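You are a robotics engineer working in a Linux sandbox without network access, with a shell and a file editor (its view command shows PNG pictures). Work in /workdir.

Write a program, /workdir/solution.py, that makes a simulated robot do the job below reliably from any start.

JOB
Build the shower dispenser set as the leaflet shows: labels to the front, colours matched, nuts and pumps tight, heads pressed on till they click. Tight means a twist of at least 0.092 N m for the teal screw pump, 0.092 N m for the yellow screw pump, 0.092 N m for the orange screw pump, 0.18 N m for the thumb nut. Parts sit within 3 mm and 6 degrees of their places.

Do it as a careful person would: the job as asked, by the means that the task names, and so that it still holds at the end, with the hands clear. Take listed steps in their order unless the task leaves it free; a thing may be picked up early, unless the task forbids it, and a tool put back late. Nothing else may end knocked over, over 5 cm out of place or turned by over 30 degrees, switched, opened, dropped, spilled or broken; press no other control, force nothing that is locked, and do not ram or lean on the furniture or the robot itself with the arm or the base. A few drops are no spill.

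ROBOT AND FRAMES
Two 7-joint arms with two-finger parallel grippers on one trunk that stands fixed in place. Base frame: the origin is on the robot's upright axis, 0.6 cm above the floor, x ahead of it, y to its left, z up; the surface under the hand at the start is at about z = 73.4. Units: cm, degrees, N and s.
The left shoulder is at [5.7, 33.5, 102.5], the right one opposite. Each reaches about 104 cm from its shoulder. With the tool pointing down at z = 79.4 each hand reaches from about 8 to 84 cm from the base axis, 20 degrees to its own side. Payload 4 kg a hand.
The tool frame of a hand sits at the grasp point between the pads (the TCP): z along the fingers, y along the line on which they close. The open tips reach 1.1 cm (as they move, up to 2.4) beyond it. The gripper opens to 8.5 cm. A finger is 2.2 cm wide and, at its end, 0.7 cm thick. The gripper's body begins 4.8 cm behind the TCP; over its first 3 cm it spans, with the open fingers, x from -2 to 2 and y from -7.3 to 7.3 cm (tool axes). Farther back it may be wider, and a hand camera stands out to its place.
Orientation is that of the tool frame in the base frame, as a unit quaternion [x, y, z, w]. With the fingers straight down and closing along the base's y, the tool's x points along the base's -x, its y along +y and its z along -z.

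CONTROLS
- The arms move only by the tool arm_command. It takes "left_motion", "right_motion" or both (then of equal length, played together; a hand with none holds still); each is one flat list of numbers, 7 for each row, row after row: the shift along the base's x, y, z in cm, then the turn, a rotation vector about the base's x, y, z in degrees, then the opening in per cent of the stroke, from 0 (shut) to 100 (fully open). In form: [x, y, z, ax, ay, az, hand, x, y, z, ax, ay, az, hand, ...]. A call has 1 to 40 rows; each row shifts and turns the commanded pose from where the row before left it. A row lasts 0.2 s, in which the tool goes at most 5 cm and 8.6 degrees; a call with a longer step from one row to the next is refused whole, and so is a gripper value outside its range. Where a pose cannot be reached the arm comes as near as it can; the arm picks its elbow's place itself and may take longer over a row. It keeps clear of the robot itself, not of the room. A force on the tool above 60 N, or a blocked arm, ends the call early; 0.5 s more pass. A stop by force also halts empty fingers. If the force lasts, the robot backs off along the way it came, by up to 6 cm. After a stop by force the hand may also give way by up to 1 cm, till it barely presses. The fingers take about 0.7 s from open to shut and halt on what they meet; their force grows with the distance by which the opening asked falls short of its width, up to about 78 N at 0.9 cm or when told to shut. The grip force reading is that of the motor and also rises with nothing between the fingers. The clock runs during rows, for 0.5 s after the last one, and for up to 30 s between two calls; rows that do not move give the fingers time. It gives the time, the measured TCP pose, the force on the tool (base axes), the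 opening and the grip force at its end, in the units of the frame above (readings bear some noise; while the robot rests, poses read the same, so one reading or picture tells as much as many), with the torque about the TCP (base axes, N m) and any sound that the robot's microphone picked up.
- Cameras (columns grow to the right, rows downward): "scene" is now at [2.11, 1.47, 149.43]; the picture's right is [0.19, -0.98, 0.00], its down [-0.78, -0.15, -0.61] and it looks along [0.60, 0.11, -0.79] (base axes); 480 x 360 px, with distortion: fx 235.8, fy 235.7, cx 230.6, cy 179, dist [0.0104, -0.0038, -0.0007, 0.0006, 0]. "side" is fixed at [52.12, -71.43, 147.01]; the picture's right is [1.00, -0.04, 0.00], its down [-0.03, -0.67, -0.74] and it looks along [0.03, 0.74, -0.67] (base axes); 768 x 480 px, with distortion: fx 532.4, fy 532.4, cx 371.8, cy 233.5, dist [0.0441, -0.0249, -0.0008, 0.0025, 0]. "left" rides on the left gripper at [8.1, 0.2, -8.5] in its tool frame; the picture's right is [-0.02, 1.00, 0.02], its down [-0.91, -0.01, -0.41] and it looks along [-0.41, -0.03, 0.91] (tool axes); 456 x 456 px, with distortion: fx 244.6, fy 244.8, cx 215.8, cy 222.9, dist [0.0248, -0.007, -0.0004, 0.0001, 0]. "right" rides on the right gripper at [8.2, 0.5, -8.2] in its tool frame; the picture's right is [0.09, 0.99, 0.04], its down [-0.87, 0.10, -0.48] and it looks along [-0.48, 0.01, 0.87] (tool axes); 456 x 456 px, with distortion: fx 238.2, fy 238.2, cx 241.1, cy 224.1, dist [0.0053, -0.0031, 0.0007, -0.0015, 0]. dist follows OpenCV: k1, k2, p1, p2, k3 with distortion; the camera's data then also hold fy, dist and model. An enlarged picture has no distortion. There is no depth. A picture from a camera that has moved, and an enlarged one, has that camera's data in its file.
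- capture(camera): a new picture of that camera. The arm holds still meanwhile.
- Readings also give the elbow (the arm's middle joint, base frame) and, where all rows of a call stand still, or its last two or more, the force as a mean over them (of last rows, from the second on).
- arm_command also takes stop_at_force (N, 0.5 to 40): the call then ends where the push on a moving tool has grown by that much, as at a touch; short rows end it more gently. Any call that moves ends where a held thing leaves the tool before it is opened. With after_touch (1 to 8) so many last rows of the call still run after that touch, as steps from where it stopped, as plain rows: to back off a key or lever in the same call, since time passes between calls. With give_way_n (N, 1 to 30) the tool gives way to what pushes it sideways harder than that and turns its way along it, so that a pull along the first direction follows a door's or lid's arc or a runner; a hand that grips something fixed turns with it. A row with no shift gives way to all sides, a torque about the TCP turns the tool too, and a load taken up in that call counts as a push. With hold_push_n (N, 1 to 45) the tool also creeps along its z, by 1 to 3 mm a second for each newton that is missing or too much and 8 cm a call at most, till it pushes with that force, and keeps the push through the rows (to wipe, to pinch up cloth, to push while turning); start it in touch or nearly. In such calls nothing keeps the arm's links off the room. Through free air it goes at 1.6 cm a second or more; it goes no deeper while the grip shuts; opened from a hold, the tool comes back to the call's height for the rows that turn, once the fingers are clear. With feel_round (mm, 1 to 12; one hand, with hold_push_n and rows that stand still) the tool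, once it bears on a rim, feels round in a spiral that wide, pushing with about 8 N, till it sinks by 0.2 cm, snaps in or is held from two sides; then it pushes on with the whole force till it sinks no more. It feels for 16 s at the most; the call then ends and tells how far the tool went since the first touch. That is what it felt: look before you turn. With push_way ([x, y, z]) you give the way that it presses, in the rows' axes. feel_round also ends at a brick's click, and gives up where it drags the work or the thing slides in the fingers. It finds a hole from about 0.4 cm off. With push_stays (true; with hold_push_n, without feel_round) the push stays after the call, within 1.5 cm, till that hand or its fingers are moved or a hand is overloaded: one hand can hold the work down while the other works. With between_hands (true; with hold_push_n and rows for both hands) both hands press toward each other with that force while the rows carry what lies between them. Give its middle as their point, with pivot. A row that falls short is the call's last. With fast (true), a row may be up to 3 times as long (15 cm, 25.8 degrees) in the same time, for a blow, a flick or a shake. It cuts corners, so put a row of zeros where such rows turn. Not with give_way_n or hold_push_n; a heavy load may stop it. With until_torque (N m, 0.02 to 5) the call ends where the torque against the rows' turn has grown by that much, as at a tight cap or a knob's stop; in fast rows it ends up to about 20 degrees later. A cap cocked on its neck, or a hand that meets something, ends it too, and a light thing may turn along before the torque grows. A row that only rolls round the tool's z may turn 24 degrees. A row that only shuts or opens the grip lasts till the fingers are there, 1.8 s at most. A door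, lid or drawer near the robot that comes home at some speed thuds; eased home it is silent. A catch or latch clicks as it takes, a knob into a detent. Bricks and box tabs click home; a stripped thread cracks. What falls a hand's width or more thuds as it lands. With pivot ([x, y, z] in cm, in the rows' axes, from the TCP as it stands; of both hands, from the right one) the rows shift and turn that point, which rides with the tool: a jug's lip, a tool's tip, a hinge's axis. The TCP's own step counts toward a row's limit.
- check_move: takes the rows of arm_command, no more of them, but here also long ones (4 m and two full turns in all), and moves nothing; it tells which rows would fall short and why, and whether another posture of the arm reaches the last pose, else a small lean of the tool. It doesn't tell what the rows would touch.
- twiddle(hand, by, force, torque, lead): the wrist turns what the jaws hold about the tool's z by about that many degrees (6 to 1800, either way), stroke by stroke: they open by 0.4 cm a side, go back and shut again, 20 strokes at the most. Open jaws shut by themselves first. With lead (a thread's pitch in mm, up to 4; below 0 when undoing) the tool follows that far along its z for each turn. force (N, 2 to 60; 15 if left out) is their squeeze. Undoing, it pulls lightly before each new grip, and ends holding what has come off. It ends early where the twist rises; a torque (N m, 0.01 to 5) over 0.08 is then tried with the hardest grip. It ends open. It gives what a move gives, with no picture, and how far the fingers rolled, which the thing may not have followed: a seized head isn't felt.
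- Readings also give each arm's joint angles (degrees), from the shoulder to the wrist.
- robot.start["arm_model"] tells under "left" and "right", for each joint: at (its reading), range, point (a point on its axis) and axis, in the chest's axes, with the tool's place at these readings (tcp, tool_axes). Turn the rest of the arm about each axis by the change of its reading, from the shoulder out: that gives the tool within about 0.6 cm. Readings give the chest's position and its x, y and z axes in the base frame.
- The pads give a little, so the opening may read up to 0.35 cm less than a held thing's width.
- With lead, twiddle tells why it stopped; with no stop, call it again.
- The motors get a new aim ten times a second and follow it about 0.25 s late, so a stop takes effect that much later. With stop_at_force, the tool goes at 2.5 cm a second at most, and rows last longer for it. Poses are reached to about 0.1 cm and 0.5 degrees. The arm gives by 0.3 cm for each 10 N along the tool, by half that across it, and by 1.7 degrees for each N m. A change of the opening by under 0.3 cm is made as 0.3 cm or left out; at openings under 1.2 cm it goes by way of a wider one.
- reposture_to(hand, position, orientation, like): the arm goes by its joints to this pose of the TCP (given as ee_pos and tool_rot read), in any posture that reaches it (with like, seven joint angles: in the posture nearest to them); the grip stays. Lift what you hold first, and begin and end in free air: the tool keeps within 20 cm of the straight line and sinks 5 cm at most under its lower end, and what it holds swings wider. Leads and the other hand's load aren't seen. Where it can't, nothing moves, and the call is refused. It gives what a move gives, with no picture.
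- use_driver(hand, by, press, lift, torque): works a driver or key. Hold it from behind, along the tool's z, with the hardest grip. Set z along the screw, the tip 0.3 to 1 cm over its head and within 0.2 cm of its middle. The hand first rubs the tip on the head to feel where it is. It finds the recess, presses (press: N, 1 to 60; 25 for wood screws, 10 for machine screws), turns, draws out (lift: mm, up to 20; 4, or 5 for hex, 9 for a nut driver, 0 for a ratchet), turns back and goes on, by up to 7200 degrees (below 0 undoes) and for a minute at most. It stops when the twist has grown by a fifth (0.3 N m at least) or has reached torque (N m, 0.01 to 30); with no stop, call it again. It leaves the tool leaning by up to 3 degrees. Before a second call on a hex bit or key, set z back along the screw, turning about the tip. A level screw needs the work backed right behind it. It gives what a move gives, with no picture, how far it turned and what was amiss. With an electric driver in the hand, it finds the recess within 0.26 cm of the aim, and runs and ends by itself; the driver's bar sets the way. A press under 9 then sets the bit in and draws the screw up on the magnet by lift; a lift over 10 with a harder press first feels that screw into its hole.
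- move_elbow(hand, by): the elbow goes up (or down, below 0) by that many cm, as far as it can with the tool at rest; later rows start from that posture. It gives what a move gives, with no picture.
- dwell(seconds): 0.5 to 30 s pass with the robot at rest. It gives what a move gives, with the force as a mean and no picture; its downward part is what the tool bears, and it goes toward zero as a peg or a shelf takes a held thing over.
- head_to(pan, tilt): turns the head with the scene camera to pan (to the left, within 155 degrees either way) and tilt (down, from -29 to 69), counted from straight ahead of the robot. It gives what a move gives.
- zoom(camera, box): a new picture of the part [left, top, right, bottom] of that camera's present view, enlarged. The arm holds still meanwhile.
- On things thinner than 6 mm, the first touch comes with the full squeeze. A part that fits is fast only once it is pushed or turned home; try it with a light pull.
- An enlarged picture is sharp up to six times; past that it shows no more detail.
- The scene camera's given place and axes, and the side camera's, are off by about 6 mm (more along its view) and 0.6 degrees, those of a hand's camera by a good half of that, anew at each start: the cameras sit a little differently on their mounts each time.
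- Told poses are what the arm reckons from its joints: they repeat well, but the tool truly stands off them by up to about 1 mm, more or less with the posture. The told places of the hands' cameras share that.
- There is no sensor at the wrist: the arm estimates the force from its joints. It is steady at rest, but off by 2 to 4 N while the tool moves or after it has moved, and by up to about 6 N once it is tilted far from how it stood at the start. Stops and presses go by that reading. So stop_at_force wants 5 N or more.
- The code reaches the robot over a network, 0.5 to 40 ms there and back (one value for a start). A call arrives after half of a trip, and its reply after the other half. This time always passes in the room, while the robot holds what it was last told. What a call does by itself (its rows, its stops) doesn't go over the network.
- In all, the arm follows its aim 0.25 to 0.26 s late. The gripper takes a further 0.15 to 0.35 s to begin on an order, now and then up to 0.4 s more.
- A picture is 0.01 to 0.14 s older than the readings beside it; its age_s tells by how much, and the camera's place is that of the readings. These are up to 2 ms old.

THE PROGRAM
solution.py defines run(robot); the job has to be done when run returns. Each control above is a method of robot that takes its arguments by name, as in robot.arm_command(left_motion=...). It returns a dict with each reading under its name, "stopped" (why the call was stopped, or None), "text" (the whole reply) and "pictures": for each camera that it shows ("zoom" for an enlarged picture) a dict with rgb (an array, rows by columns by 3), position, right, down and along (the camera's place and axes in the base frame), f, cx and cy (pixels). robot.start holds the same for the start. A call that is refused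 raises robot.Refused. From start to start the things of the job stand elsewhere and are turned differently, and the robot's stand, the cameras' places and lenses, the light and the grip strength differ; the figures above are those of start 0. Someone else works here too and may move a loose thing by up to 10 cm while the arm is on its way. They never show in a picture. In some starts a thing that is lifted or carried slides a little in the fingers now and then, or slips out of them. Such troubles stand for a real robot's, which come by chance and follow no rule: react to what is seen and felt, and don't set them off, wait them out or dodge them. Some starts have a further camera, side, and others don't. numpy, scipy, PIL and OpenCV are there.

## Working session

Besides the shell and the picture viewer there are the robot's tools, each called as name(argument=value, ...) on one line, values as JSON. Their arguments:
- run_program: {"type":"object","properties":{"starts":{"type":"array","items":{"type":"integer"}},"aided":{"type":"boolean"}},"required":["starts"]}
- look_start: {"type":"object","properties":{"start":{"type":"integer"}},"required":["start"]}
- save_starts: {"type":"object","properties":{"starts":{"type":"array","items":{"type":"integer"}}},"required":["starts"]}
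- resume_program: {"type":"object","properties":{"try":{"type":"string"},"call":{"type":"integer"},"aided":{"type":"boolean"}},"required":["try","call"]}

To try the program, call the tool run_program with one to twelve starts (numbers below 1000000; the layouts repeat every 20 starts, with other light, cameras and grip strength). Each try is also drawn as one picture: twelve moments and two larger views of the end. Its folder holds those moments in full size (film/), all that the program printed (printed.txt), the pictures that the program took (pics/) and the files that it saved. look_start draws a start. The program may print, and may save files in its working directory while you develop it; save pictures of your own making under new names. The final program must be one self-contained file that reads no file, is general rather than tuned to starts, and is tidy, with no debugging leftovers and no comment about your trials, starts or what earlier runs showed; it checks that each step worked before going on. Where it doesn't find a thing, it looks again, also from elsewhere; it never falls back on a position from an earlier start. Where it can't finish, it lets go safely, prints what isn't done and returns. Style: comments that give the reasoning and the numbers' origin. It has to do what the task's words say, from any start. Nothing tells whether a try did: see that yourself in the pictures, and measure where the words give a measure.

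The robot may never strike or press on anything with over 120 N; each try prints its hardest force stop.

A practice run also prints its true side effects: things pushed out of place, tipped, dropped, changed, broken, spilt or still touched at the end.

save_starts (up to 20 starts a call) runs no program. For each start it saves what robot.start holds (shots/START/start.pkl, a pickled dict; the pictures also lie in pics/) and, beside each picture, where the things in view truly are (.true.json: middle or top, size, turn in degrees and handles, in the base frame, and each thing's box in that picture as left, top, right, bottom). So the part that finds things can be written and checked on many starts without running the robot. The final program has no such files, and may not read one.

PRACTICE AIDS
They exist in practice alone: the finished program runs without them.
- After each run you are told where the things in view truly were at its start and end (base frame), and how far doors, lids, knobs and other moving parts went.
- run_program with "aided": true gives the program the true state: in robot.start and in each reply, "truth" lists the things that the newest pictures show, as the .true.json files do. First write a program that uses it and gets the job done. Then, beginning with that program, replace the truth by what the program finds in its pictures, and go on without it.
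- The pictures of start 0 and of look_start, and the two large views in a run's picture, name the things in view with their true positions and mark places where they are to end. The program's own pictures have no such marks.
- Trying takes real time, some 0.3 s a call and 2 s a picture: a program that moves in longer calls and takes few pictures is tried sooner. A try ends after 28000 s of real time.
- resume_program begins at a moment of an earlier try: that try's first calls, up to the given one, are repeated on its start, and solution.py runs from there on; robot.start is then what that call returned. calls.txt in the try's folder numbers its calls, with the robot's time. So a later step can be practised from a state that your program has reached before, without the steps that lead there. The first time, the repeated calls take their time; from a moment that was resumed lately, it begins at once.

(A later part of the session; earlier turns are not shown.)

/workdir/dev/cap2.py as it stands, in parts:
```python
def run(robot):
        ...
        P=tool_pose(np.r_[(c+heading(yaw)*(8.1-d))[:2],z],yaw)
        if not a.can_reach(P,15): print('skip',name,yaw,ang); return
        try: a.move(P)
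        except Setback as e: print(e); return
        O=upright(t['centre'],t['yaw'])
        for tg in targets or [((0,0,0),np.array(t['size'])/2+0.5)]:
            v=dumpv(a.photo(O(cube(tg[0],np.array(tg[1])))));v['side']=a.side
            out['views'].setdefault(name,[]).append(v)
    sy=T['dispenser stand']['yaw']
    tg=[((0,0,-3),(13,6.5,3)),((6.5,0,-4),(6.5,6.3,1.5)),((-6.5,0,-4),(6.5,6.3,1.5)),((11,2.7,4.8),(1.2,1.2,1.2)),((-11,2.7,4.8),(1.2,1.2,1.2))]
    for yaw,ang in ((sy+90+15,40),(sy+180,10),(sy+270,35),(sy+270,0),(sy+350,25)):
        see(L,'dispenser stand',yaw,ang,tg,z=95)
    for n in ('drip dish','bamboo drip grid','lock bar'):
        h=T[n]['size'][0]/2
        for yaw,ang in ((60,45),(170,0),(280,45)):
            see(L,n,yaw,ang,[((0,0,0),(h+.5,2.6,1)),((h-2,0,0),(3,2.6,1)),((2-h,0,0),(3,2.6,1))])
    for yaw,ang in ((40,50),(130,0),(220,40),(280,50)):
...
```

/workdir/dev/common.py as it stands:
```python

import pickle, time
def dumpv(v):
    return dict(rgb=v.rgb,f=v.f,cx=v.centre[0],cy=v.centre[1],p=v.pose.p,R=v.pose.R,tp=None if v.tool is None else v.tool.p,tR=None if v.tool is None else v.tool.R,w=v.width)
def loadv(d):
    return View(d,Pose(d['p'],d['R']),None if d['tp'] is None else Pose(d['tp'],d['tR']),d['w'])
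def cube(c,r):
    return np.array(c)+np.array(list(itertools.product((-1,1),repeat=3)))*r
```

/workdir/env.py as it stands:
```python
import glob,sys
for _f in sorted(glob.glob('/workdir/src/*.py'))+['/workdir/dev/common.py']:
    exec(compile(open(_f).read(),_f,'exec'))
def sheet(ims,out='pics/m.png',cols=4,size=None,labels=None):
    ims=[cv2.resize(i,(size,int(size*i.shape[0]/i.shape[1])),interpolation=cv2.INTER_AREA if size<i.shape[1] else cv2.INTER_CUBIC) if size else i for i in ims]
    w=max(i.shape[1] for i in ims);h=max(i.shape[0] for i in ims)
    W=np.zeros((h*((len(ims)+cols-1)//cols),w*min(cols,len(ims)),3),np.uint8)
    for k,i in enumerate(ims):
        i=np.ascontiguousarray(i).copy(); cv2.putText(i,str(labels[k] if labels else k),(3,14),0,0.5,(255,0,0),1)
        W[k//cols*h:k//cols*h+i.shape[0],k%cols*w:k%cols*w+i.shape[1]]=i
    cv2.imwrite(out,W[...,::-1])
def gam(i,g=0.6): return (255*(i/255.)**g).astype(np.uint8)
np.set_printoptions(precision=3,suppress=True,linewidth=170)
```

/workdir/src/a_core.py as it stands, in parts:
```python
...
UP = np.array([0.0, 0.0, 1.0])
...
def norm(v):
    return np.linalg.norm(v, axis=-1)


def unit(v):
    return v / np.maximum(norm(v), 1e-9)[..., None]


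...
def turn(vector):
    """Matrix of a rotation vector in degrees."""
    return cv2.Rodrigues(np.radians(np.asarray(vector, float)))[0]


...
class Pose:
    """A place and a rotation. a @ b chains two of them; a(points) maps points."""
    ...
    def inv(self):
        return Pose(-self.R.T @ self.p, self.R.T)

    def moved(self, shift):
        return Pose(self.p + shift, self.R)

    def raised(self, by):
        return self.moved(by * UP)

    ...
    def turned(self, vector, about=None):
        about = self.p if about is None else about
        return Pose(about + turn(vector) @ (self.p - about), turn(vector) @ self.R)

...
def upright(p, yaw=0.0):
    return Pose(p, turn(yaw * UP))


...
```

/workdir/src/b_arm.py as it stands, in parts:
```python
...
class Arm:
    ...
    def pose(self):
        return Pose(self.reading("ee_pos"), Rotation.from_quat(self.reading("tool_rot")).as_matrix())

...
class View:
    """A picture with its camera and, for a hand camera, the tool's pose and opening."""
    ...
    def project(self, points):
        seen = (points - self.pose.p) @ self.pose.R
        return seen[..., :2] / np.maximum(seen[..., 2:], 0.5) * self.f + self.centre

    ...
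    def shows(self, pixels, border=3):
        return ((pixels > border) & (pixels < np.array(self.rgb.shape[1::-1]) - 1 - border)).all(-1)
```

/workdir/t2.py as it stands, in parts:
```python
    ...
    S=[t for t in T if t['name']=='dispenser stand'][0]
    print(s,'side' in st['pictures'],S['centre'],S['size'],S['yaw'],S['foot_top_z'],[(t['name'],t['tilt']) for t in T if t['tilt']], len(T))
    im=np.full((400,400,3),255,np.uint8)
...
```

View /workdir/pics/m.png

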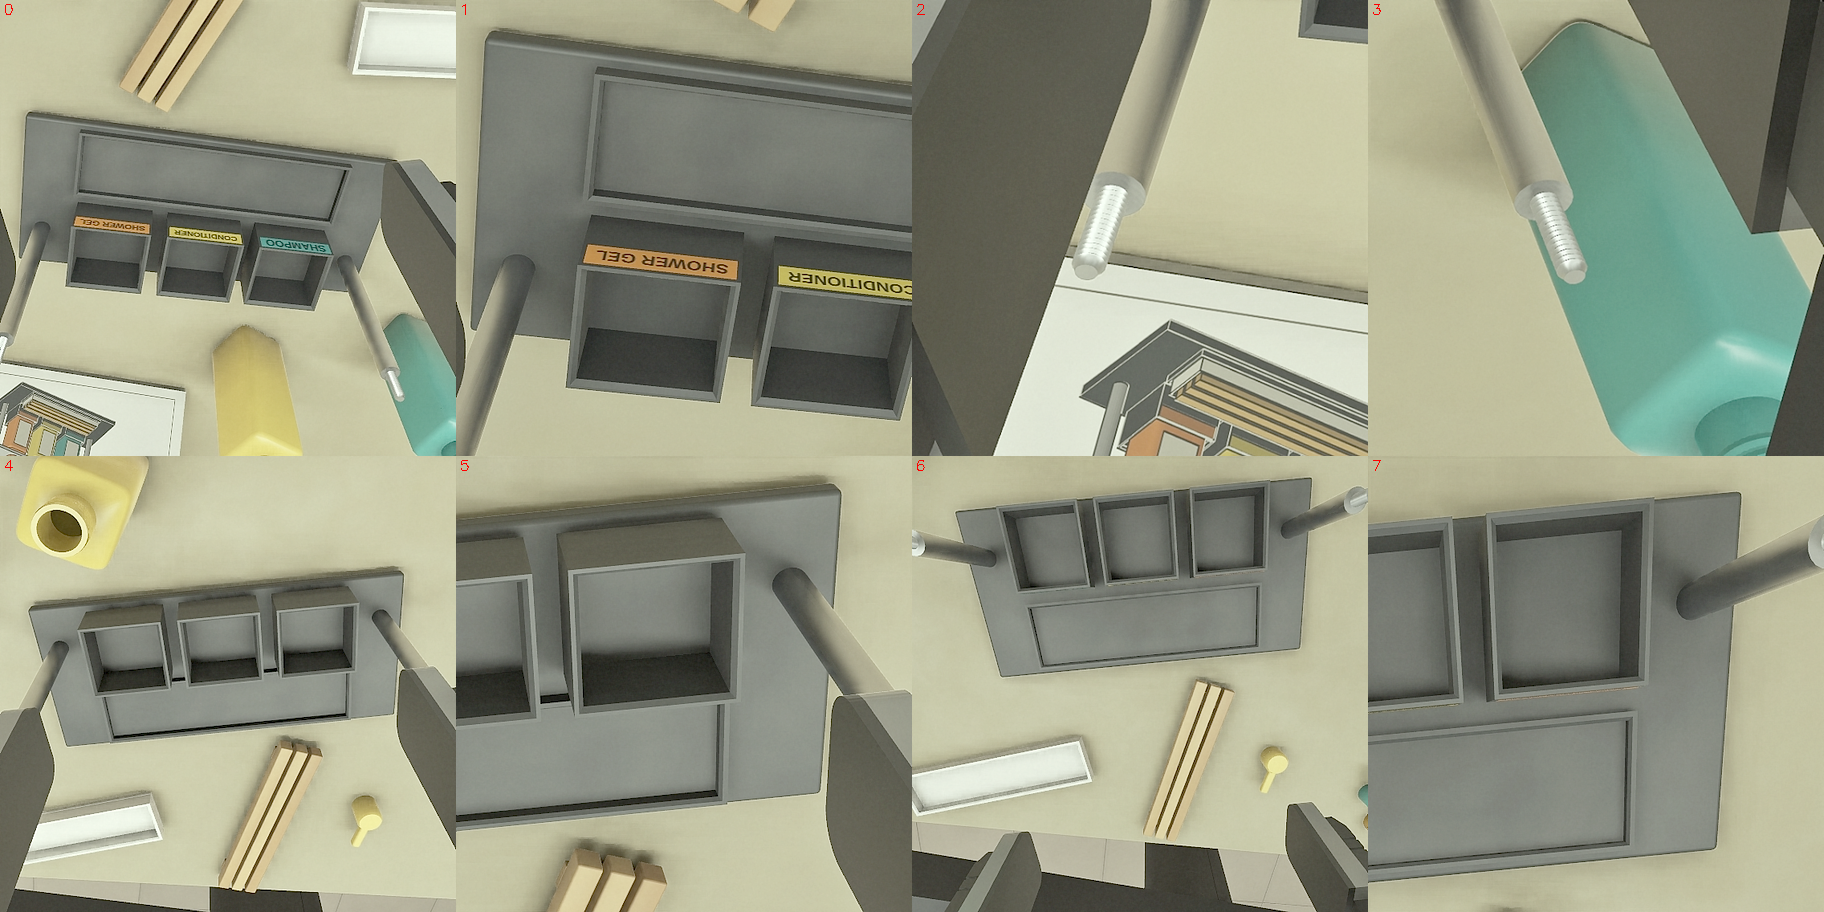

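```bash
cd /workdir; python3 -c "
from env import *
d=pickle.load(open('runs/007_start15/cap.pkl','rb'))['views']
sel=[('drip dish',(1,4,7)),('bamboo drip grid',(1,4,7)),('lock bar',(0,1,4)),('shampoo refill flask',(0,1,3,6)),('teal pump head',(0,1,3)),('orange screw pump',(0,3,5,7))]
sheet([d[n][i]['rgb'] for n,I in sel for i in I],cols=5,size=380)
"
```

```text
(no output)
```

View /workdir/pics/m.png

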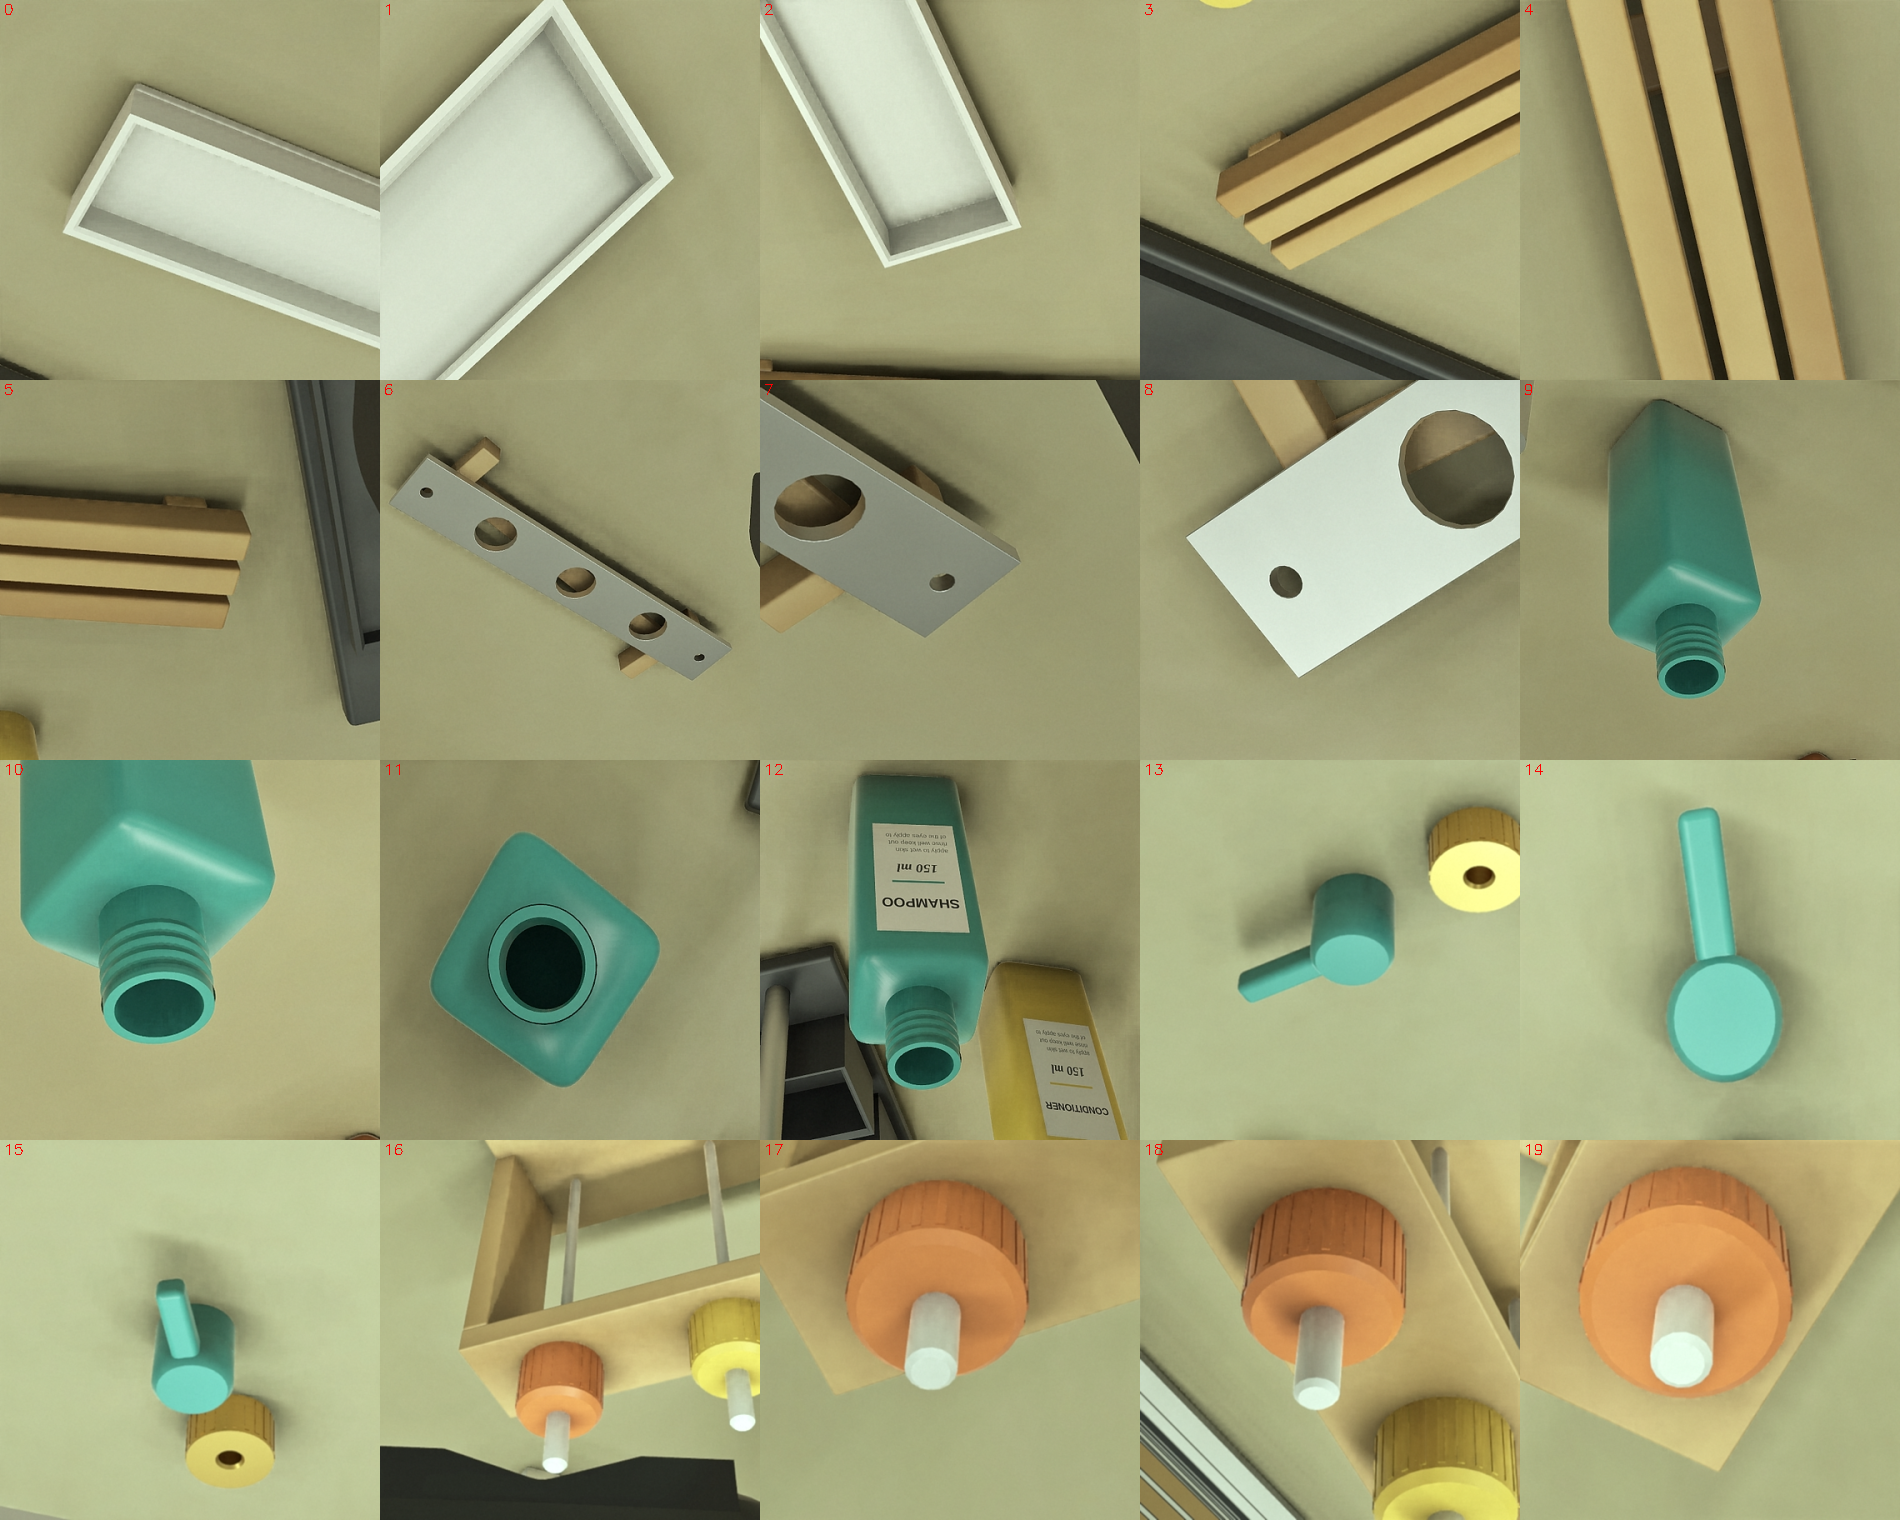

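```bash
cd /workdir; cat > src/c_edges.py <<'E'


# ---------------------------------------------------------------- edge models

class Shape:
    """A thing in its own frame: points on its edges, and solids that hide what lies behind them."""

    def __init__(self):
        self.samples = np.zeros((0, 11))        # place, direction, outward way, rounding, weight
        self.boxes, self.drums = [], []

    def _add(self, places, ways, weight, rounding=0.0, outward=(0, 0, 0)):
        count = len(places)
        for side in {rounding, -rounding}:
            columns = [places, np.broadcast_to(ways, (count, 3)), np.broadcast_to(outward, (count, 3)),
                       np.full((count, 1), side), np.full((count, 1), weight)]
            self.samples = np.vstack([self.samples, np.hstack(columns)])

    def line(self, a, b, count, weight=1.0, rounding=0.0, outward=(0, 0, 0)):
        """A straight edge. With a rounding, a to b is the axis of a rod whose outline is meant."""
        a, b = np.array(a, float), np.array(b, float)
        places = a + np.outer((np.arange(count) + 0.7) / (count + 0.4), b - a)
        self._add(places, unit(b - a), weight, rounding, unit(np.array(outward, float)))

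    def frame(self, half_x, half_y, z, counts, at=(0, 0), weight=1.0, rounding=0.0, facing=1):
        """Four level edges; rounded ones belong to the top (facing 1) or the foot (-1) of a block."""
        half_x, half_y, z = half_x - rounding, half_y - rounding, z - facing * rounding
        x, y = at
        for s in (-1, 1):
            self.line((x - half_x, y + s * half_y, z), (x + half_x, y + s * half_y, z), counts[0],
                      weight, rounding, (0, s, facing))
            self.line((x + s * half_x, y - half_y, z), (x + s * half_x, y + half_y, z), counts[1],
                      weight, rounding, (s, 0, facing))

    def ring(self, radius, z, count, at=(0, 0), weight=1.0):
        angles = 2 * np.pi * np.arange(count) / count
        spokes = np.stack([np.cos(angles), np.sin(angles), 0 * angles], 1)
        self._add(spokes * radius + [*at, z], np.cross(UP, spokes), weight)

    def box(self, half_x, half_y, foot, top, at=(0, 0)):
        self.boxes.append(np.array([[at[0] - half_x, at[1] - half_y, foot], [at[0] + half_x, at[1] + half_y, top]]))

    def drum(self, radius, foot, top, count, at=(0, 0), weight=1.0):
        """An upright cylinder: a solid, and its two flanks as edges."""
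        self.drums.append((np.array(at, float), radius, foot, top))
        self.line((*at, foot), (*at, top), count, weight, radius)

    def hides(self, points, eye, swell=-0.03):
        """Which points have one of the solids, grown by `swell`, between them and the eye."""
        ray = eye - points
        ray[np.abs(ray) < 1e-9] = 1e-9
        hidden = np.zeros(len(points), bool)
        for low, high in self.boxes:
            a, b = (low - swell - points) / ray, (high + swell - points) / ray
            hidden |= np.maximum(np.minimum(a, b).max(1), 0) < np.minimum(np.maximum(a, b).min(1), 1)
        for at, radius, foot, top in self.drums:
            off, flat = points[:, :2] - at, (ray[:, :2] ** 2).sum(1)
            nearest = -(off * ray[:, :2]).sum(1) / flat
            half = np.sqrt(np.maximum(nearest ** 2 - ((off ** 2).sum(1) - (radius + swell) ** 2) / flat, 0))
            a, b = (foot - swell - points[:, 2]) / ray[:, 2], (top + swell - points[:, 2]) / ray[:, 2]
            enter = np.maximum(np.maximum(nearest - half, np.minimum(a, b)), 0)
            hidden |= enter < np.minimum(np.minimum(nearest + half, np.maximum(a, b)), 1)
        return hidden

    def outline(self, eye):
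        """Places, directions and weights of the edges as seen from the eye; hidden ones weigh nothing."""
        places, ways, outward = self.samples[:, 0:3], self.samples[:, 3:6], self.samples[:, 6:9]
        rounding, weights = self.samples[:, 9:10], self.samples[:, 10]
        offset = rounding * unit(np.cross(ways, eye - places))
        outermost = (offset * outward).sum(1) >= 0.7 * norm(offset) * norm(outward)
        places = places + offset
        return places, ways, weights * (outermost & ~self.hides(places, eye))


class Body:
    """A shape at a pose and a size."""

    def __init__(self, shape, pose, size=1.0):
        self.shape, self.pose, self.size = shape, pose, size

    def __call__(self, points):
        return self.pose(np.asarray(points, float) * self.size)

    def local(self, points):
        return self.pose.inv()(points) / self.size

    def at(self, pose):
        return Body(self.shape, pose, self.size)

    def hides(self, points, eye, swell):
        return self.shape.hides(self.local(points), self.local(eye), swell)

    def trace(self, view, others=()):
        """The edges in a view: places, pixels, normals in the picture and weights (0 where hidden)."""
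        places, ways, weights = self.shape.outline(self.local(view.pose.p))
        places = self(places)
        pixels = view.project(places)
        along = unit(view.project(places + 0.01 * ways @ self.pose.R.T) - pixels)
        for other in others:
            weights = weights * ~other.hides(places, view.pose.p, 0.05)
        return places, pixels, along[:, ::-1] * [1, -1], weights * view.shows(pixels)


def sample(image, pixels):
    """Values of an image at an array of pixel places, 0 outside it."""
    flat = np.asarray(pixels, np.float32).reshape(-1, 2)
    count = len(flat)
    rows = np.resize(flat, (count // 1024 + 1, 1024, 2))        # remap wants a map of modest sides
    values = cv2.remap(image, rows, None, cv2.INTER_LINEAR)
    return values.reshape(-1, *image.shape[2:])[:count].reshape(pixels.shape[:-1] + image.shape[2:])


class Edges:
    """Colour gradients of a picture, with the level below which they are only grain."""

    def __init__(self, rgb):
        smooth = cv2.GaussianBlur(rgb.astype(np.float32), (0, 0), 0.8)
        self.dx = cv2.Sobel(smooth, cv2.CV_32F, 1, 0, scale=1 / 8)
        self.dy = cv2.Sobel(smooth, cv2.CV_32F, 0, 1, scale=1 / 8)
        self.grain = 1.0 + 1.5 * float(np.median(norm(self.dx[::4, ::4])))
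        self.fields = {}

    def nearest(self, pixels, normals, reach):
        """Along each normal: the way to the likeliest edge within reach, and its clearness (0 to 1)."""
        steps = np.arange(-np.ceil(reach) - 1, np.ceil(reach) + 2)
        along = normals[:, ::-1] * [1, -1]
        spots = (pixels[:, None, None] + steps[:, None, None] * normals[:, None, None]
                 + np.array([-2.0, 0, 2.0])[:, None] * along[:, None, None])
        dx, dy = sample(self.dx, spots).mean(2), sample(self.dy, spots).mean(2)
        across = norm(dx * normals[:, None, :1] + dy * normals[:, None, 1:])
        askew = norm(dx * along[:, None, :1] + dy * along[:, None, 1:])[:, 1:-1]
        before, peak, after = across[:, :-2], across[:, 1:-1], across[:, 2:]
        clear = peak ** 2 / (peak ** 2 + (1.5 * self.grain) ** 2) * ((peak >= before) & (peak > after))
        # A sharpened picture rings beside strong edges, so much weaker neighbours count for less.
        clear *= (askew < 0.5 * peak) * np.minimum(1, 3 * peak / (peak.max(1, keepdims=True) + 1e-6))
        best = np.argmax(clear * np.exp(-(steps[1:-1] / reach) ** 2), 1)
        rows = np.arange(len(best))
        a, b, c = before[rows, best], peak[rows, best], after[rows, best]
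        return steps[best + 1] + np.clip((c - a) / np.maximum(2 * (2 * b - a - c), 1e-6), -1, 1), clear[rows, best]

    def field(self, blur):
        """Thin edges as vectors at twice their angle, spread by `blur` pixels and at most 1 long."""
        if 0 not in self.fields:
            xx, yy, xy = (self.dx ** 2).sum(2), (self.dy ** 2).sum(2), (self.dx * self.dy).sum(2)
            doubled = np.dstack([xx - yy, 2 * xy])
            power = norm(doubled)
            angle = np.arctan2(doubled[..., 1], doubled[..., 0]) / 2
            here = np.dstack(np.meshgrid(*map(np.arange, power.shape[::-1])))
            normal = np.dstack([np.cos(angle), np.sin(angle)])
            ridge = (power >= sample(power, here + normal)) & (power > sample(power, here - normal))
            self.fields[0] = (doubled * (ridge / (power + (2 * self.grain) ** 2))[..., None]).astype(np.float32)
        blur = round(max(blur, 1.0), 1)
        if blur not in self.fields:
            spread = cv2.GaussianBlur(self.fields[0], (0, 0), blur) * np.float32(blur * 2.5)
            self.fields[blur] = spread / np.maximum(norm(spread), 1)[..., None]
        return self.fields[blur]
E
cat > dev/dims.py <<'E'
from env import *
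class D(dict):
    __getattr__=dict.__getitem__
def stand(d):
    s=Shape()
    s.frame(d.hx,d.hy,d.plate,(40,20),rounding=d.pr); s.box(d.hx-.1,d.hy-.1,0,d.plate-.02)
    s.frame(d.hx,d.hy,0,(20,10),rounding=d.pr,facing=-1,weight=0.3)
    s.frame(d.fx,d.fy,d.fz,(30,10),(0,d.fc)); s.frame(d.fx+d.fw,d.fy+d.fw,d.fz,(30,10),(0,d.fc))
    s.frame(d.fx0,d.fy0,d.plate,(30,10),(0,d.fc)); s.frame(d.fx+d.fw,d.fy+d.fw,d.plate,(30,10),(0,d.fc))
    for k in (-1,1):
        s.box(d.fx+d.fw,d.fw/2+.02,0,d.fz,(0,d.fc+k*(d.fy+d.fw/2)));s.box(d.fw/2+.02,d.fy+d.fw,0,d.fz,(k*(d.fx+d.fw/2),d.fc))
    for i in (-1,0,1):
        at=(i*d.pitch,d.row)
        s.frame(d.po,d.po,d.pz,(10,10),at); s.frame(d.pi,d.pi,d.pz2,(10,10),at)
        s.frame(d.pi0,d.pi0,d.pfloor,(10,10),at); s.frame(d.po0,d.po0,d.plate,(10,10),at)
        w=(d.po-d.pi)/2
        for k in (-1,1):
            s.box(d.po,w,0,d.pz2,(at[0],at[1]+k*(d.po-w)));s.box(w,d.po,0,d.pz2,(at[0]+k*(d.po-w),at[1]))
        s.line((at[0]-2,d.row-d.po-0.01,d.lz),(at[0]+2,d.row-d.po-0.01,d.lz),8)
    for k in (-1,1):
        at=(k*d.px,d.py)
        s.drum(d.postr,d.plate,d.postz,30,at); s.ring(d.postr,d.postz,24,at)
        s.drum(d.studr,d.postz,d.studz-.3,8,at); s.ring(d.tipr,d.studz,12,at)
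    return s
def dish(d):
    s=Shape()
    s.frame(d.hx,d.hy,d.z,(50,16)); s.frame(d.ix,d.iy,d.z,(50,16))
    s.frame(d.bx,d.by,0.03,(50,16),weight=.5); s.frame(d.jx,d.jy,d.floor,(50,16),weight=.5)
    for k in (-1,1):
        w=(d.hx-d.ix)/2
        s.box(d.hx,w,0,d.z,(0,k*(d.hy-w)));s.box(w,d.hy,0,d.z,(k*(d.hx-w),0))
    return s
def grid(d):
    s=Shape()
    for k in (-1,0,1):
        s.frame(d.hx,d.sw,d.z,(50,5),(0,k*d.pitch)); s.frame(d.hx,d.sw,d.z0,(50,5),(0,k*d.pitch),weight=.5)
        s.box(d.hx,d.sw,d.z0,d.z,(0,k*d.pitch))
    for k in (-1,1):
        s.frame(d.bw,d.by,0.02,(5,0),(k*d.bx,0)); s.box(d.bw,d.by,0,d.z0,(k*d.bx,0))
        for i in (-1,1):
            for j in (-1,1): s.line((k*d.bx+i*d.bw,j*d.by,0),(k*d.bx+i*d.bw,j*d.by,d.z0),3)
    return s
def bar(d):
    s=Shape()
    s.frame(d.hx,d.hy,d.z,(60,14)); s.frame(d.hx,d.hy,0,(60,14),weight=.5); s.box(d.hx,d.hy,0,d.z)
    for k in (-1,0,1): s.ring(d.R,d.z,30,(k*d.pitch,0))
    for k in (-1,1): s.ring(d.r,d.z,20,(k*d.px,0))
    return s
def flask(d):
    s=Shape(); h,r=d.h,d.r
    s.frame(h,h,d.z,(10,10),rounding=r); s.frame(h,h,0,(10,10),rounding=r,facing=-1,weight=.3)
    for i in (-1,1):
        for j in (-1,1): s.line((i*(h-r),j*(h-r),r),(i*(h-r),j*(h-r),d.z-r),24,1,r,(i,j,0))
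    s.box(h,h-r,r,d.z-r);s.box(h-r,h,r,d.z-r);s.box(h-r,h-r,0,d.z)
    s.drum(d.nr,d.z,d.top,10); s.ring(d.R,d.top,36); s.ring(d.Ri,d.top,36); s.ring(d.nr0,d.z,24,weight=.5)
    for z in (d.l0,d.l1): s.line((-d.lx,-h-.01,z),(d.lx,-h-.01,z),8)
    for x in (-d.lx,d.lx): s.line((x,-h-.01,d.l0),(x,-h-.01,d.l1),8)
    return s
def nut(d):
    s=Shape(); s.ring(d.R,d.z,48); s.drum(d.R2,0,d.z,6); s.ring(d.r,d.z,24); s.ring(d.r2,d.z2,24); s.ring(d.R,0,48,weight=.4)
    return s
def head(d):
    s=Shape(); s.ring(d.R,d.z1,48); s.ring(d.Rt,d.z,48,weight=.4); s.drum(d.R,0,d.z1,8); s.ring(d.R0,0,48,weight=.4)
    s.drums.append((np.zeros(2),d.Rt,0,d.z))
    r=d.r
    for i in (-1,1):
        for j in (-1,1):
            s.line((i*(d.sw-r),-1.2,d.sz0+j*(d.sh-r)),(i*(d.sw-r),-d.L+r,d.sz1+j*(d.sh-r)),12,1,r,(i,0,j))
        s.line((-d.sw+r,-d.L+r,d.sz1+i*(d.sh-r)),(d.sw-r,-d.L+r,d.sz1+i*(d.sh-r)),4,1,r,(0,-1,i))
    s.box(d.sw,1,d.sz1-d.sh+.1,d.sz1+d.sh-.05,(0,-2))
    return s
def pump(d):
    s=Shape(); s.ring(d.R,d.z1,48); s.ring(d.Rt,d.z,48,weight=.4); s.drum(d.R2,0,d.z1,8); s.ring(d.R,0,48,weight=.6)
    s.drums[-1]=(np.zeros(2),d.R,0,d.z1); s.drums.append((np.zeros(2),d.Rt,0,d.z))
    s.drum(d.sr,d.z,d.sz1,10); s.ring(d.sr,d.sz1,20); s.ring(d.srt,d.sz,20,weight=.4)
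    return s
S=0.98
MODELS={'dispenser stand':(stand,D(hx=12.55,hy=5.9,plate=.8,pr=.2,fx=8.85,fy=2.25,fx0=8.85,fy0=2.25,fz=1.1,fc=-3.0,fw=.2,pitch=6.27,row=2.9,po=2.65,po0=2.65,pz=3.1,pz2=3.1,pi=2.4,pi0=2.35,pfloor=.8,lz=2.2,px=11.1,py=2.9,postr=.6,postz=9.4,studr=.29,studz=11.5,tipr=.15)),
'drip dish':(dish,D(hx=8.72,hy=2.14,z=1.37,ix=8.5,iy=1.92,bx=8.7,by=2.1,jx=8.45,jy=1.88,floor=.3)),
'bamboo drip grid':(grid,D(hx=8.31,sw=.49,pitch=1.27,z=1.37,z0=.6,bx=6.4,bw=.5,by=1.76)),
'lock bar':(bar,D(hx=12.27,hy=1.96,z=.49,R=1.25,r=.38,pitch=6.27,px=11.1)),
'shampoo refill flask':(flask,D(h=2.2,r=.5,z=8.5,nr=1.08,nr0=1.05,top=10.8,R=1.08,Ri=.85,l0=3,l1=7,lx=1.6)),
'thumb nut':(nut,D(R=1.13,R2=1.16,z=1.17,r=.36,r2=.28,z2=1.1)),
'teal pump head':(head,D(R=1.05,R0=1.05,Rt=.92,z=1.8,z1=1.68,r=.12,sw=.36,sh=.3,L=3.25,sz0=1.35,sz1=1.25)),
'orange screw pump':(pump,D(R=1.39,R2=1.42,Rt=1.25,z1=1.5,z=1.65,sr=.37,srt=.3,sz1=3.0,sz=3.1)),}
E
cat > dev/ba.py <<'E'
import sys; sys.path.insert(0,'/workdir'); sys.path.insert(0,'/workdir/dev')
from dims import *
def draw(v,pix,w,im=None,col=(255,0,0),k=2,g=0.7):
    if im is None: im=cv2.resize(gam(v.rgb,g),None,fx=k,fy=k,interpolation=cv2.INTER_CUBIC)
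    for p in pix[w>0]: cv2.circle(im,tuple(np.round(((p+.5)*k-.5)*16).astype(int)),24,col,-1,cv2.LINE_AA,4)
    return im
class BA:
    def __init__(s,name,views,pose,cam=None,dims=None):
        s.fn,d=MODELS[name]; s.d=D(dims or d); s.keys=list(s.d); s.views=views; s.E=[Edges(v.rgb) for v in views]
        s.pose0=pose; s.x=np.r_[np.zeros(6),np.zeros(6) if cam is None else cam,[s.d[k] for k in s.keys]]; s.x0=s.x.copy()
        g=[tuple(np.round(v.pose.p,0)) for v in views]; u=sorted(set(g)); s.grp=[u.index(k) for k in g]
        s.x=np.r_[s.x,np.zeros(3*len(u))]; s.x0=s.x.copy(); s.ng=len(u)
    def tr(s,x):
        n=len(s.keys)
        sh=s.fn(D(zip(s.keys,x[12:12+n]))); b=Body(sh,s.pose0.moved(x[:3]).turned(x[3:6])); C=Pose(x[6:9],turn(x[9:12]))
        out=[]
        for v,g in zip(s.views,s.grp):
            w=View(dict(rgb=v.rgb,f=v.f,cx=v.centre[0],cy=v.centre[1]),(v.pose@C).moved(x[12+n+3*g:15+n+3*g]))
            out.append(b.trace(w))
        return out
    def step(s,reach_cm,sp_pose,sp_cam,sp_dim,sp_arm=0.0,fixed=()):
        sp=np.r_[sp_pose,sp_cam,[0 if k in fixed else sp_dim for k in s.keys],[sp_arm]*3*s.ng]; I=np.nonzero(sp)[0]
        T=s.tr(s.x); Ts=[]
        for i in I:
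            x=s.x.copy();x[i]+=1e-4;Ts.append(s.tr(x))
        J=[];r=[];W=[]
        for k,(pl,pix,n,w) in enumerate(T):
            m=w>0
            if not m.any(): continue
            sc=s.views[k].f/np.median(norm(pl[m]-s.views[k].pose.p))
            reach=max(1.5,reach_cm*sc)
            off,cl=s.E[k].nearest(pix[m],n[m],reach)
            J.append(np.array([((t[k][1]-pix)*n).sum(1)[m]/1e-4 for t in Ts]).T/reach); r.append(off/reach); W.append(w[m]*cl)
        J=np.vstack(J);r=np.concatenate(r);W=np.concatenate(W); dx=np.zeros(len(I))
        for it in range(8):
            e=r-J@dx; w=W/(1+(e/0.3)**2)**2*4
            dx=np.linalg.solve(J.T@(J*w[:,None])+np.diag(1/sp[I]**2),J.T@(w*r)-(s.x-s.x0)[I]/sp[I]**2)
        s.x[I]+=dx; s.sup=(w.sum()/4/len(w))
    def show(s,idx=None,cols=3,size=640):
        T=s.tr(s.x); idx=idx or range(len(T))
        return [draw(s.views[k],T[k][1],T[k][3]) for k in idx]
    def rep(s):
        n=len(s.keys)
        print('sup %.2f'%s.sup,'pose',s.x[:6],'cam',s.x[6:12]); print('   ',', '.join('%s=%.3f'%(k,v) for k,v in zip(s.keys,s.x[12:]))); 
        if np.any(s.x[12+n:]): print('    arm',s.x[12+n:])
def tpose(t):
    p=upright([*t['centre'][:2],t['foot_top_z'][0]],t['yaw'])
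    if 'head' in t['name']: p=p@Pose([0,(t['size'][1]-t['size'][0])/2,0])
    if 'screw' in t['name']: p=p.raised(t['size'][2]*(1-3.1/11.8))
    return p
E
cat > t3.py <<'E'
from dev.ba import *
d=pickle.load(open('runs/007_start15/cap.pkl','rb'))
T={t['name']:t for t in d['truth']}
n='lock bar'
b=BA(n,[loadv(v) for v in d['views'][n]],tpose(T[n]))
for r in (.6,.6,.4,.3,.2,.1): b.step(r,[.3,.3,.3,0,0,2],[.5]*6,0)
b.rep()
for r in (.1,.1,.05,.05,.03): b.step(r,[.3,.3,.3,0,0,2],[.5]*6,.2)
b.rep(); cam=b.x[6:12]
ims=b.show([0])
n='dispenser stand'
b=BA(n,[loadv(v) for v in d['views'][n]],tpose(T[n]),cam)
sheet(ims+b.show([1,3,11,16,21]),cols=3,size=640)
E
python3 t3.py
```

```text
sup 0.33 pose [ 0.015 -0.049 -0.097  0.     0.    -0.165] cam [ 0.698 -0.002 -0.215 -0.333 -0.076 -0.073]
    hx=12.270, hy=1.960, z=0.490, R=1.250, r=0.380, pitch=6.270, px=11.100
sup 0.56 pose [-0.007 -0.025 -0.046  0.     0.    -0.227] cam [ 0.475  0.037 -0.102 -0.31   0.275 -0.033]
    hx=12.244, hy=1.920, z=0.465, R=1.249, r=0.355, pitch=6.177, px=11.000
```

View /workdir/pics/m.png

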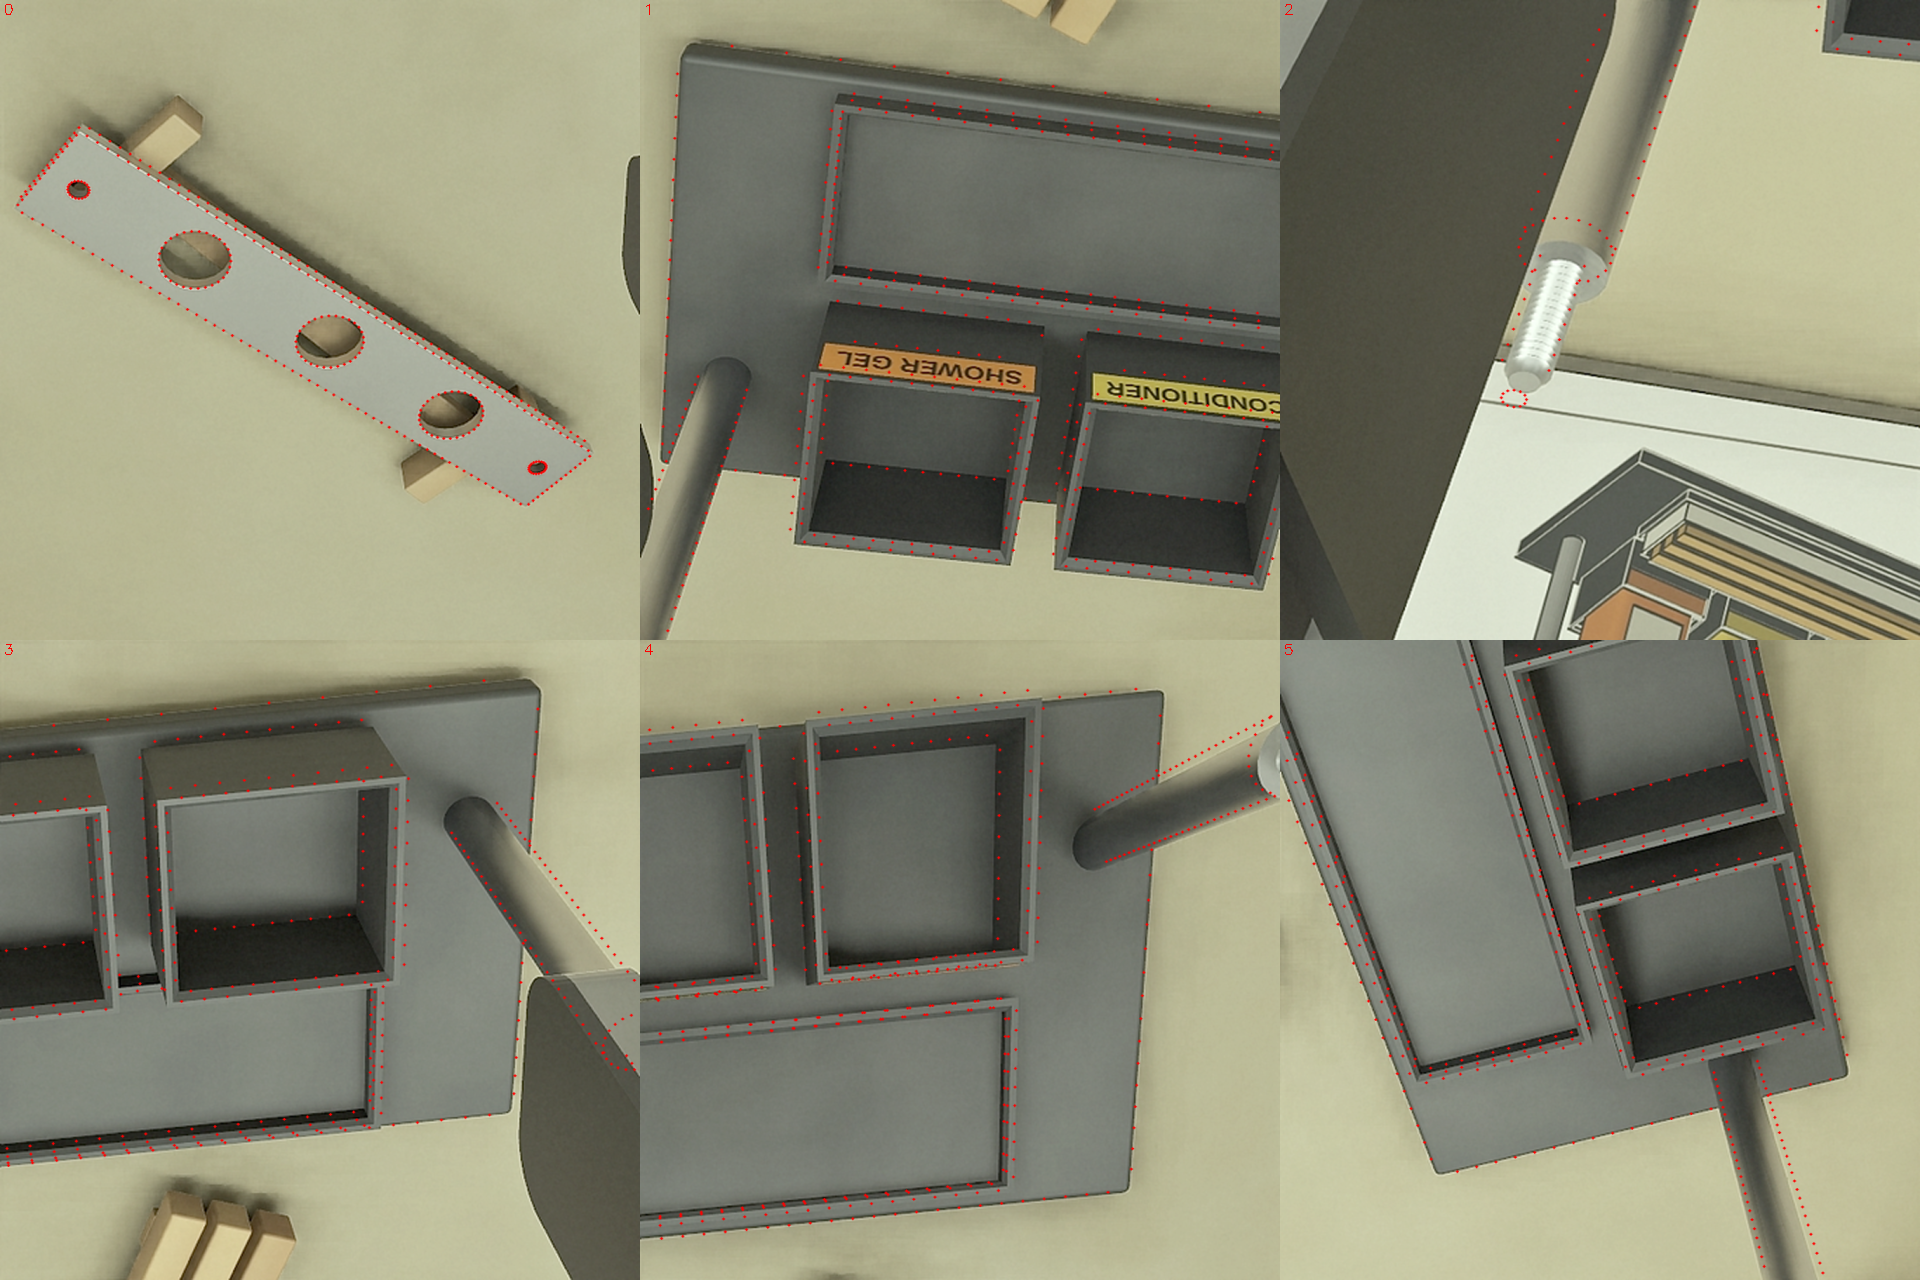

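```bash
cd /workdir; cat > t3.py <<'E'
from dev.ba import *
d=pickle.load(open('runs/007_start15/cap.pkl','rb'))
T={t['name']:t for t in d['truth']}
cam=np.array([ 0.475,0.037,-0.102,-0.31,0.275,-0.033])
n='dispenser stand'
MODELS[n][1].update(pitch=6.177,px=11.0,po=2.6,po0=2.6,pi=2.28,pi0=2.28,pz=3.3,pz2=3.25,row=2.8,py=2.8,postr=.53,postz=9.6,studz=11.4,fy=2.2,fy0=2.2,fx=8.8,fx0=8.8,fc=-2.95)
b=BA(n,[loadv(v) for v in d['views'][n]],tpose(T[n]),cam)
for r in (.15,.15,.1): b.step(r,[.3,.3,0,0,0,2],[.05]*6,0)
for r in (.15,.1,.1,.1,.07,.05,.05,.05): b.step(r,[.3,.3,0,0,0,2],[.5]*6,.1,0.02)
b.rep(); cam=b.x[6:12]
ims=b.show([1,3,11,16])
for n,idx in (('drip dish',[1]),('bamboo drip grid',[1]),('shampoo refill flask',[1,6]),('lock bar',[])):
    b=BA(n,[loadv(v) for v in d['views'][n]],tpose(T[n]),cam)
    for r in (.2,.15,.1): b.step(r,[.3,.3,0,0,0,2],[0]*6,0)
    for r in (.3,.2,.15,.1,.1,.1,.07,.05,.05,.05)[(0 if 'flask' in n else 2):]: b.step(r,[.3,.3,.01,0,0,2],[0]*6,.1,0.01)
    print(n);b.rep()
    if idx: ims+=b.show(idx)
sheet(ims,cols=4,size=500)
E
time python3 t3.py
```

```text
sup 0.54 pose [ 0.057  0.028  0.     0.     0.    -0.435] cam [ 0.459 -0.054 -0.087 -0.407  0.294 -0.033]
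    hx=12.569, hy=5.894, plate=0.800, pr=0.207, fx=8.805, fy=2.209, fx0=8.738, fy0=2.224, fz=1.003, fc=-2.924, fw=0.186, pitch=6.189, row=2.808, po=2.576, po0=2.579, pz=3.295, pz2=3.143, pi=2.278, pi0=2.278, pfloor=0.789, lz=2.294, px=11.028, py=2.808, postr=0.573, postz=9.754, studr=0.292, studz=11.303, tipr=0.190
    arm [-0.012 -0.004 -0.024  0.011 -0.007  0.004  0.007  0.001  0.007  0.005  0.003 -0.014 -0.012  0.006  0.027]
drip dish
sup 0.51 pose [ 0.087  0.025 -0.004  0.     0.    -0.053] cam [ 0.459 -0.054 -0.087 -0.407  0.294 -0.033]
    hx=8.689, hy=2.112, z=1.401, ix=8.368, iy=1.910, bx=8.704, by=2.084, jx=8.450, jy=1.880, floor=0.300
    arm [ 0.009  0.002  0.005 -0.007  0.001 -0.005 -0.002 -0.003  0.004]
bamboo drip grid
sup 0.28 pose [0.111 0.081 0.001 0.    0.    0.312] cam [ 0.459 -0.054 -0.087 -0.407  0.294 -0.033]
    hx=8.303, sw=0.463, pitch=1.230, z=1.445, z0=0.652, bx=6.500, bw=0.426, by=1.760
    arm [-0.002  0.006  0.004  0.005  0.005 -0.007 -0.003 -0.011  0.002]
shampoo refill flask
sup 0.53 pose [-0.023  0.06   0.001  0.     0.     0.047] cam [ 0.459 -0.054 -0.087 -0.407  0.294 -0.033]
    h=2.198, r=0.643, z=8.795, nr=1.162, nr0=1.169, top=10.630, R=1.128, Ri=0.912, l0=2.996, l1=7.001, lx=1.553
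    arm [-0.003 -0.002 -0.005  0.018  0.     0.003 -0.021  0.009  0.001  0.005 -0.007 -0.   ]
lock bar
sup 0.53 pose [ 0.004 -0.025 -0.002  0.     0.    -0.238] cam [ 0.459 -0.054 -0.087 -0.407  0.294 -0.033]
    hx=12.263, hy=1.920, z=0.363, R=1.251, r=0.357, pitch=6.191, px=11.021
    arm [ 0.008 -0.002 -0.009  0.013  0.003 -0.009 -0.02  -0.001  0.019]
real	0m37.681s
user	0m39.708s
sys	0m0.224s
```

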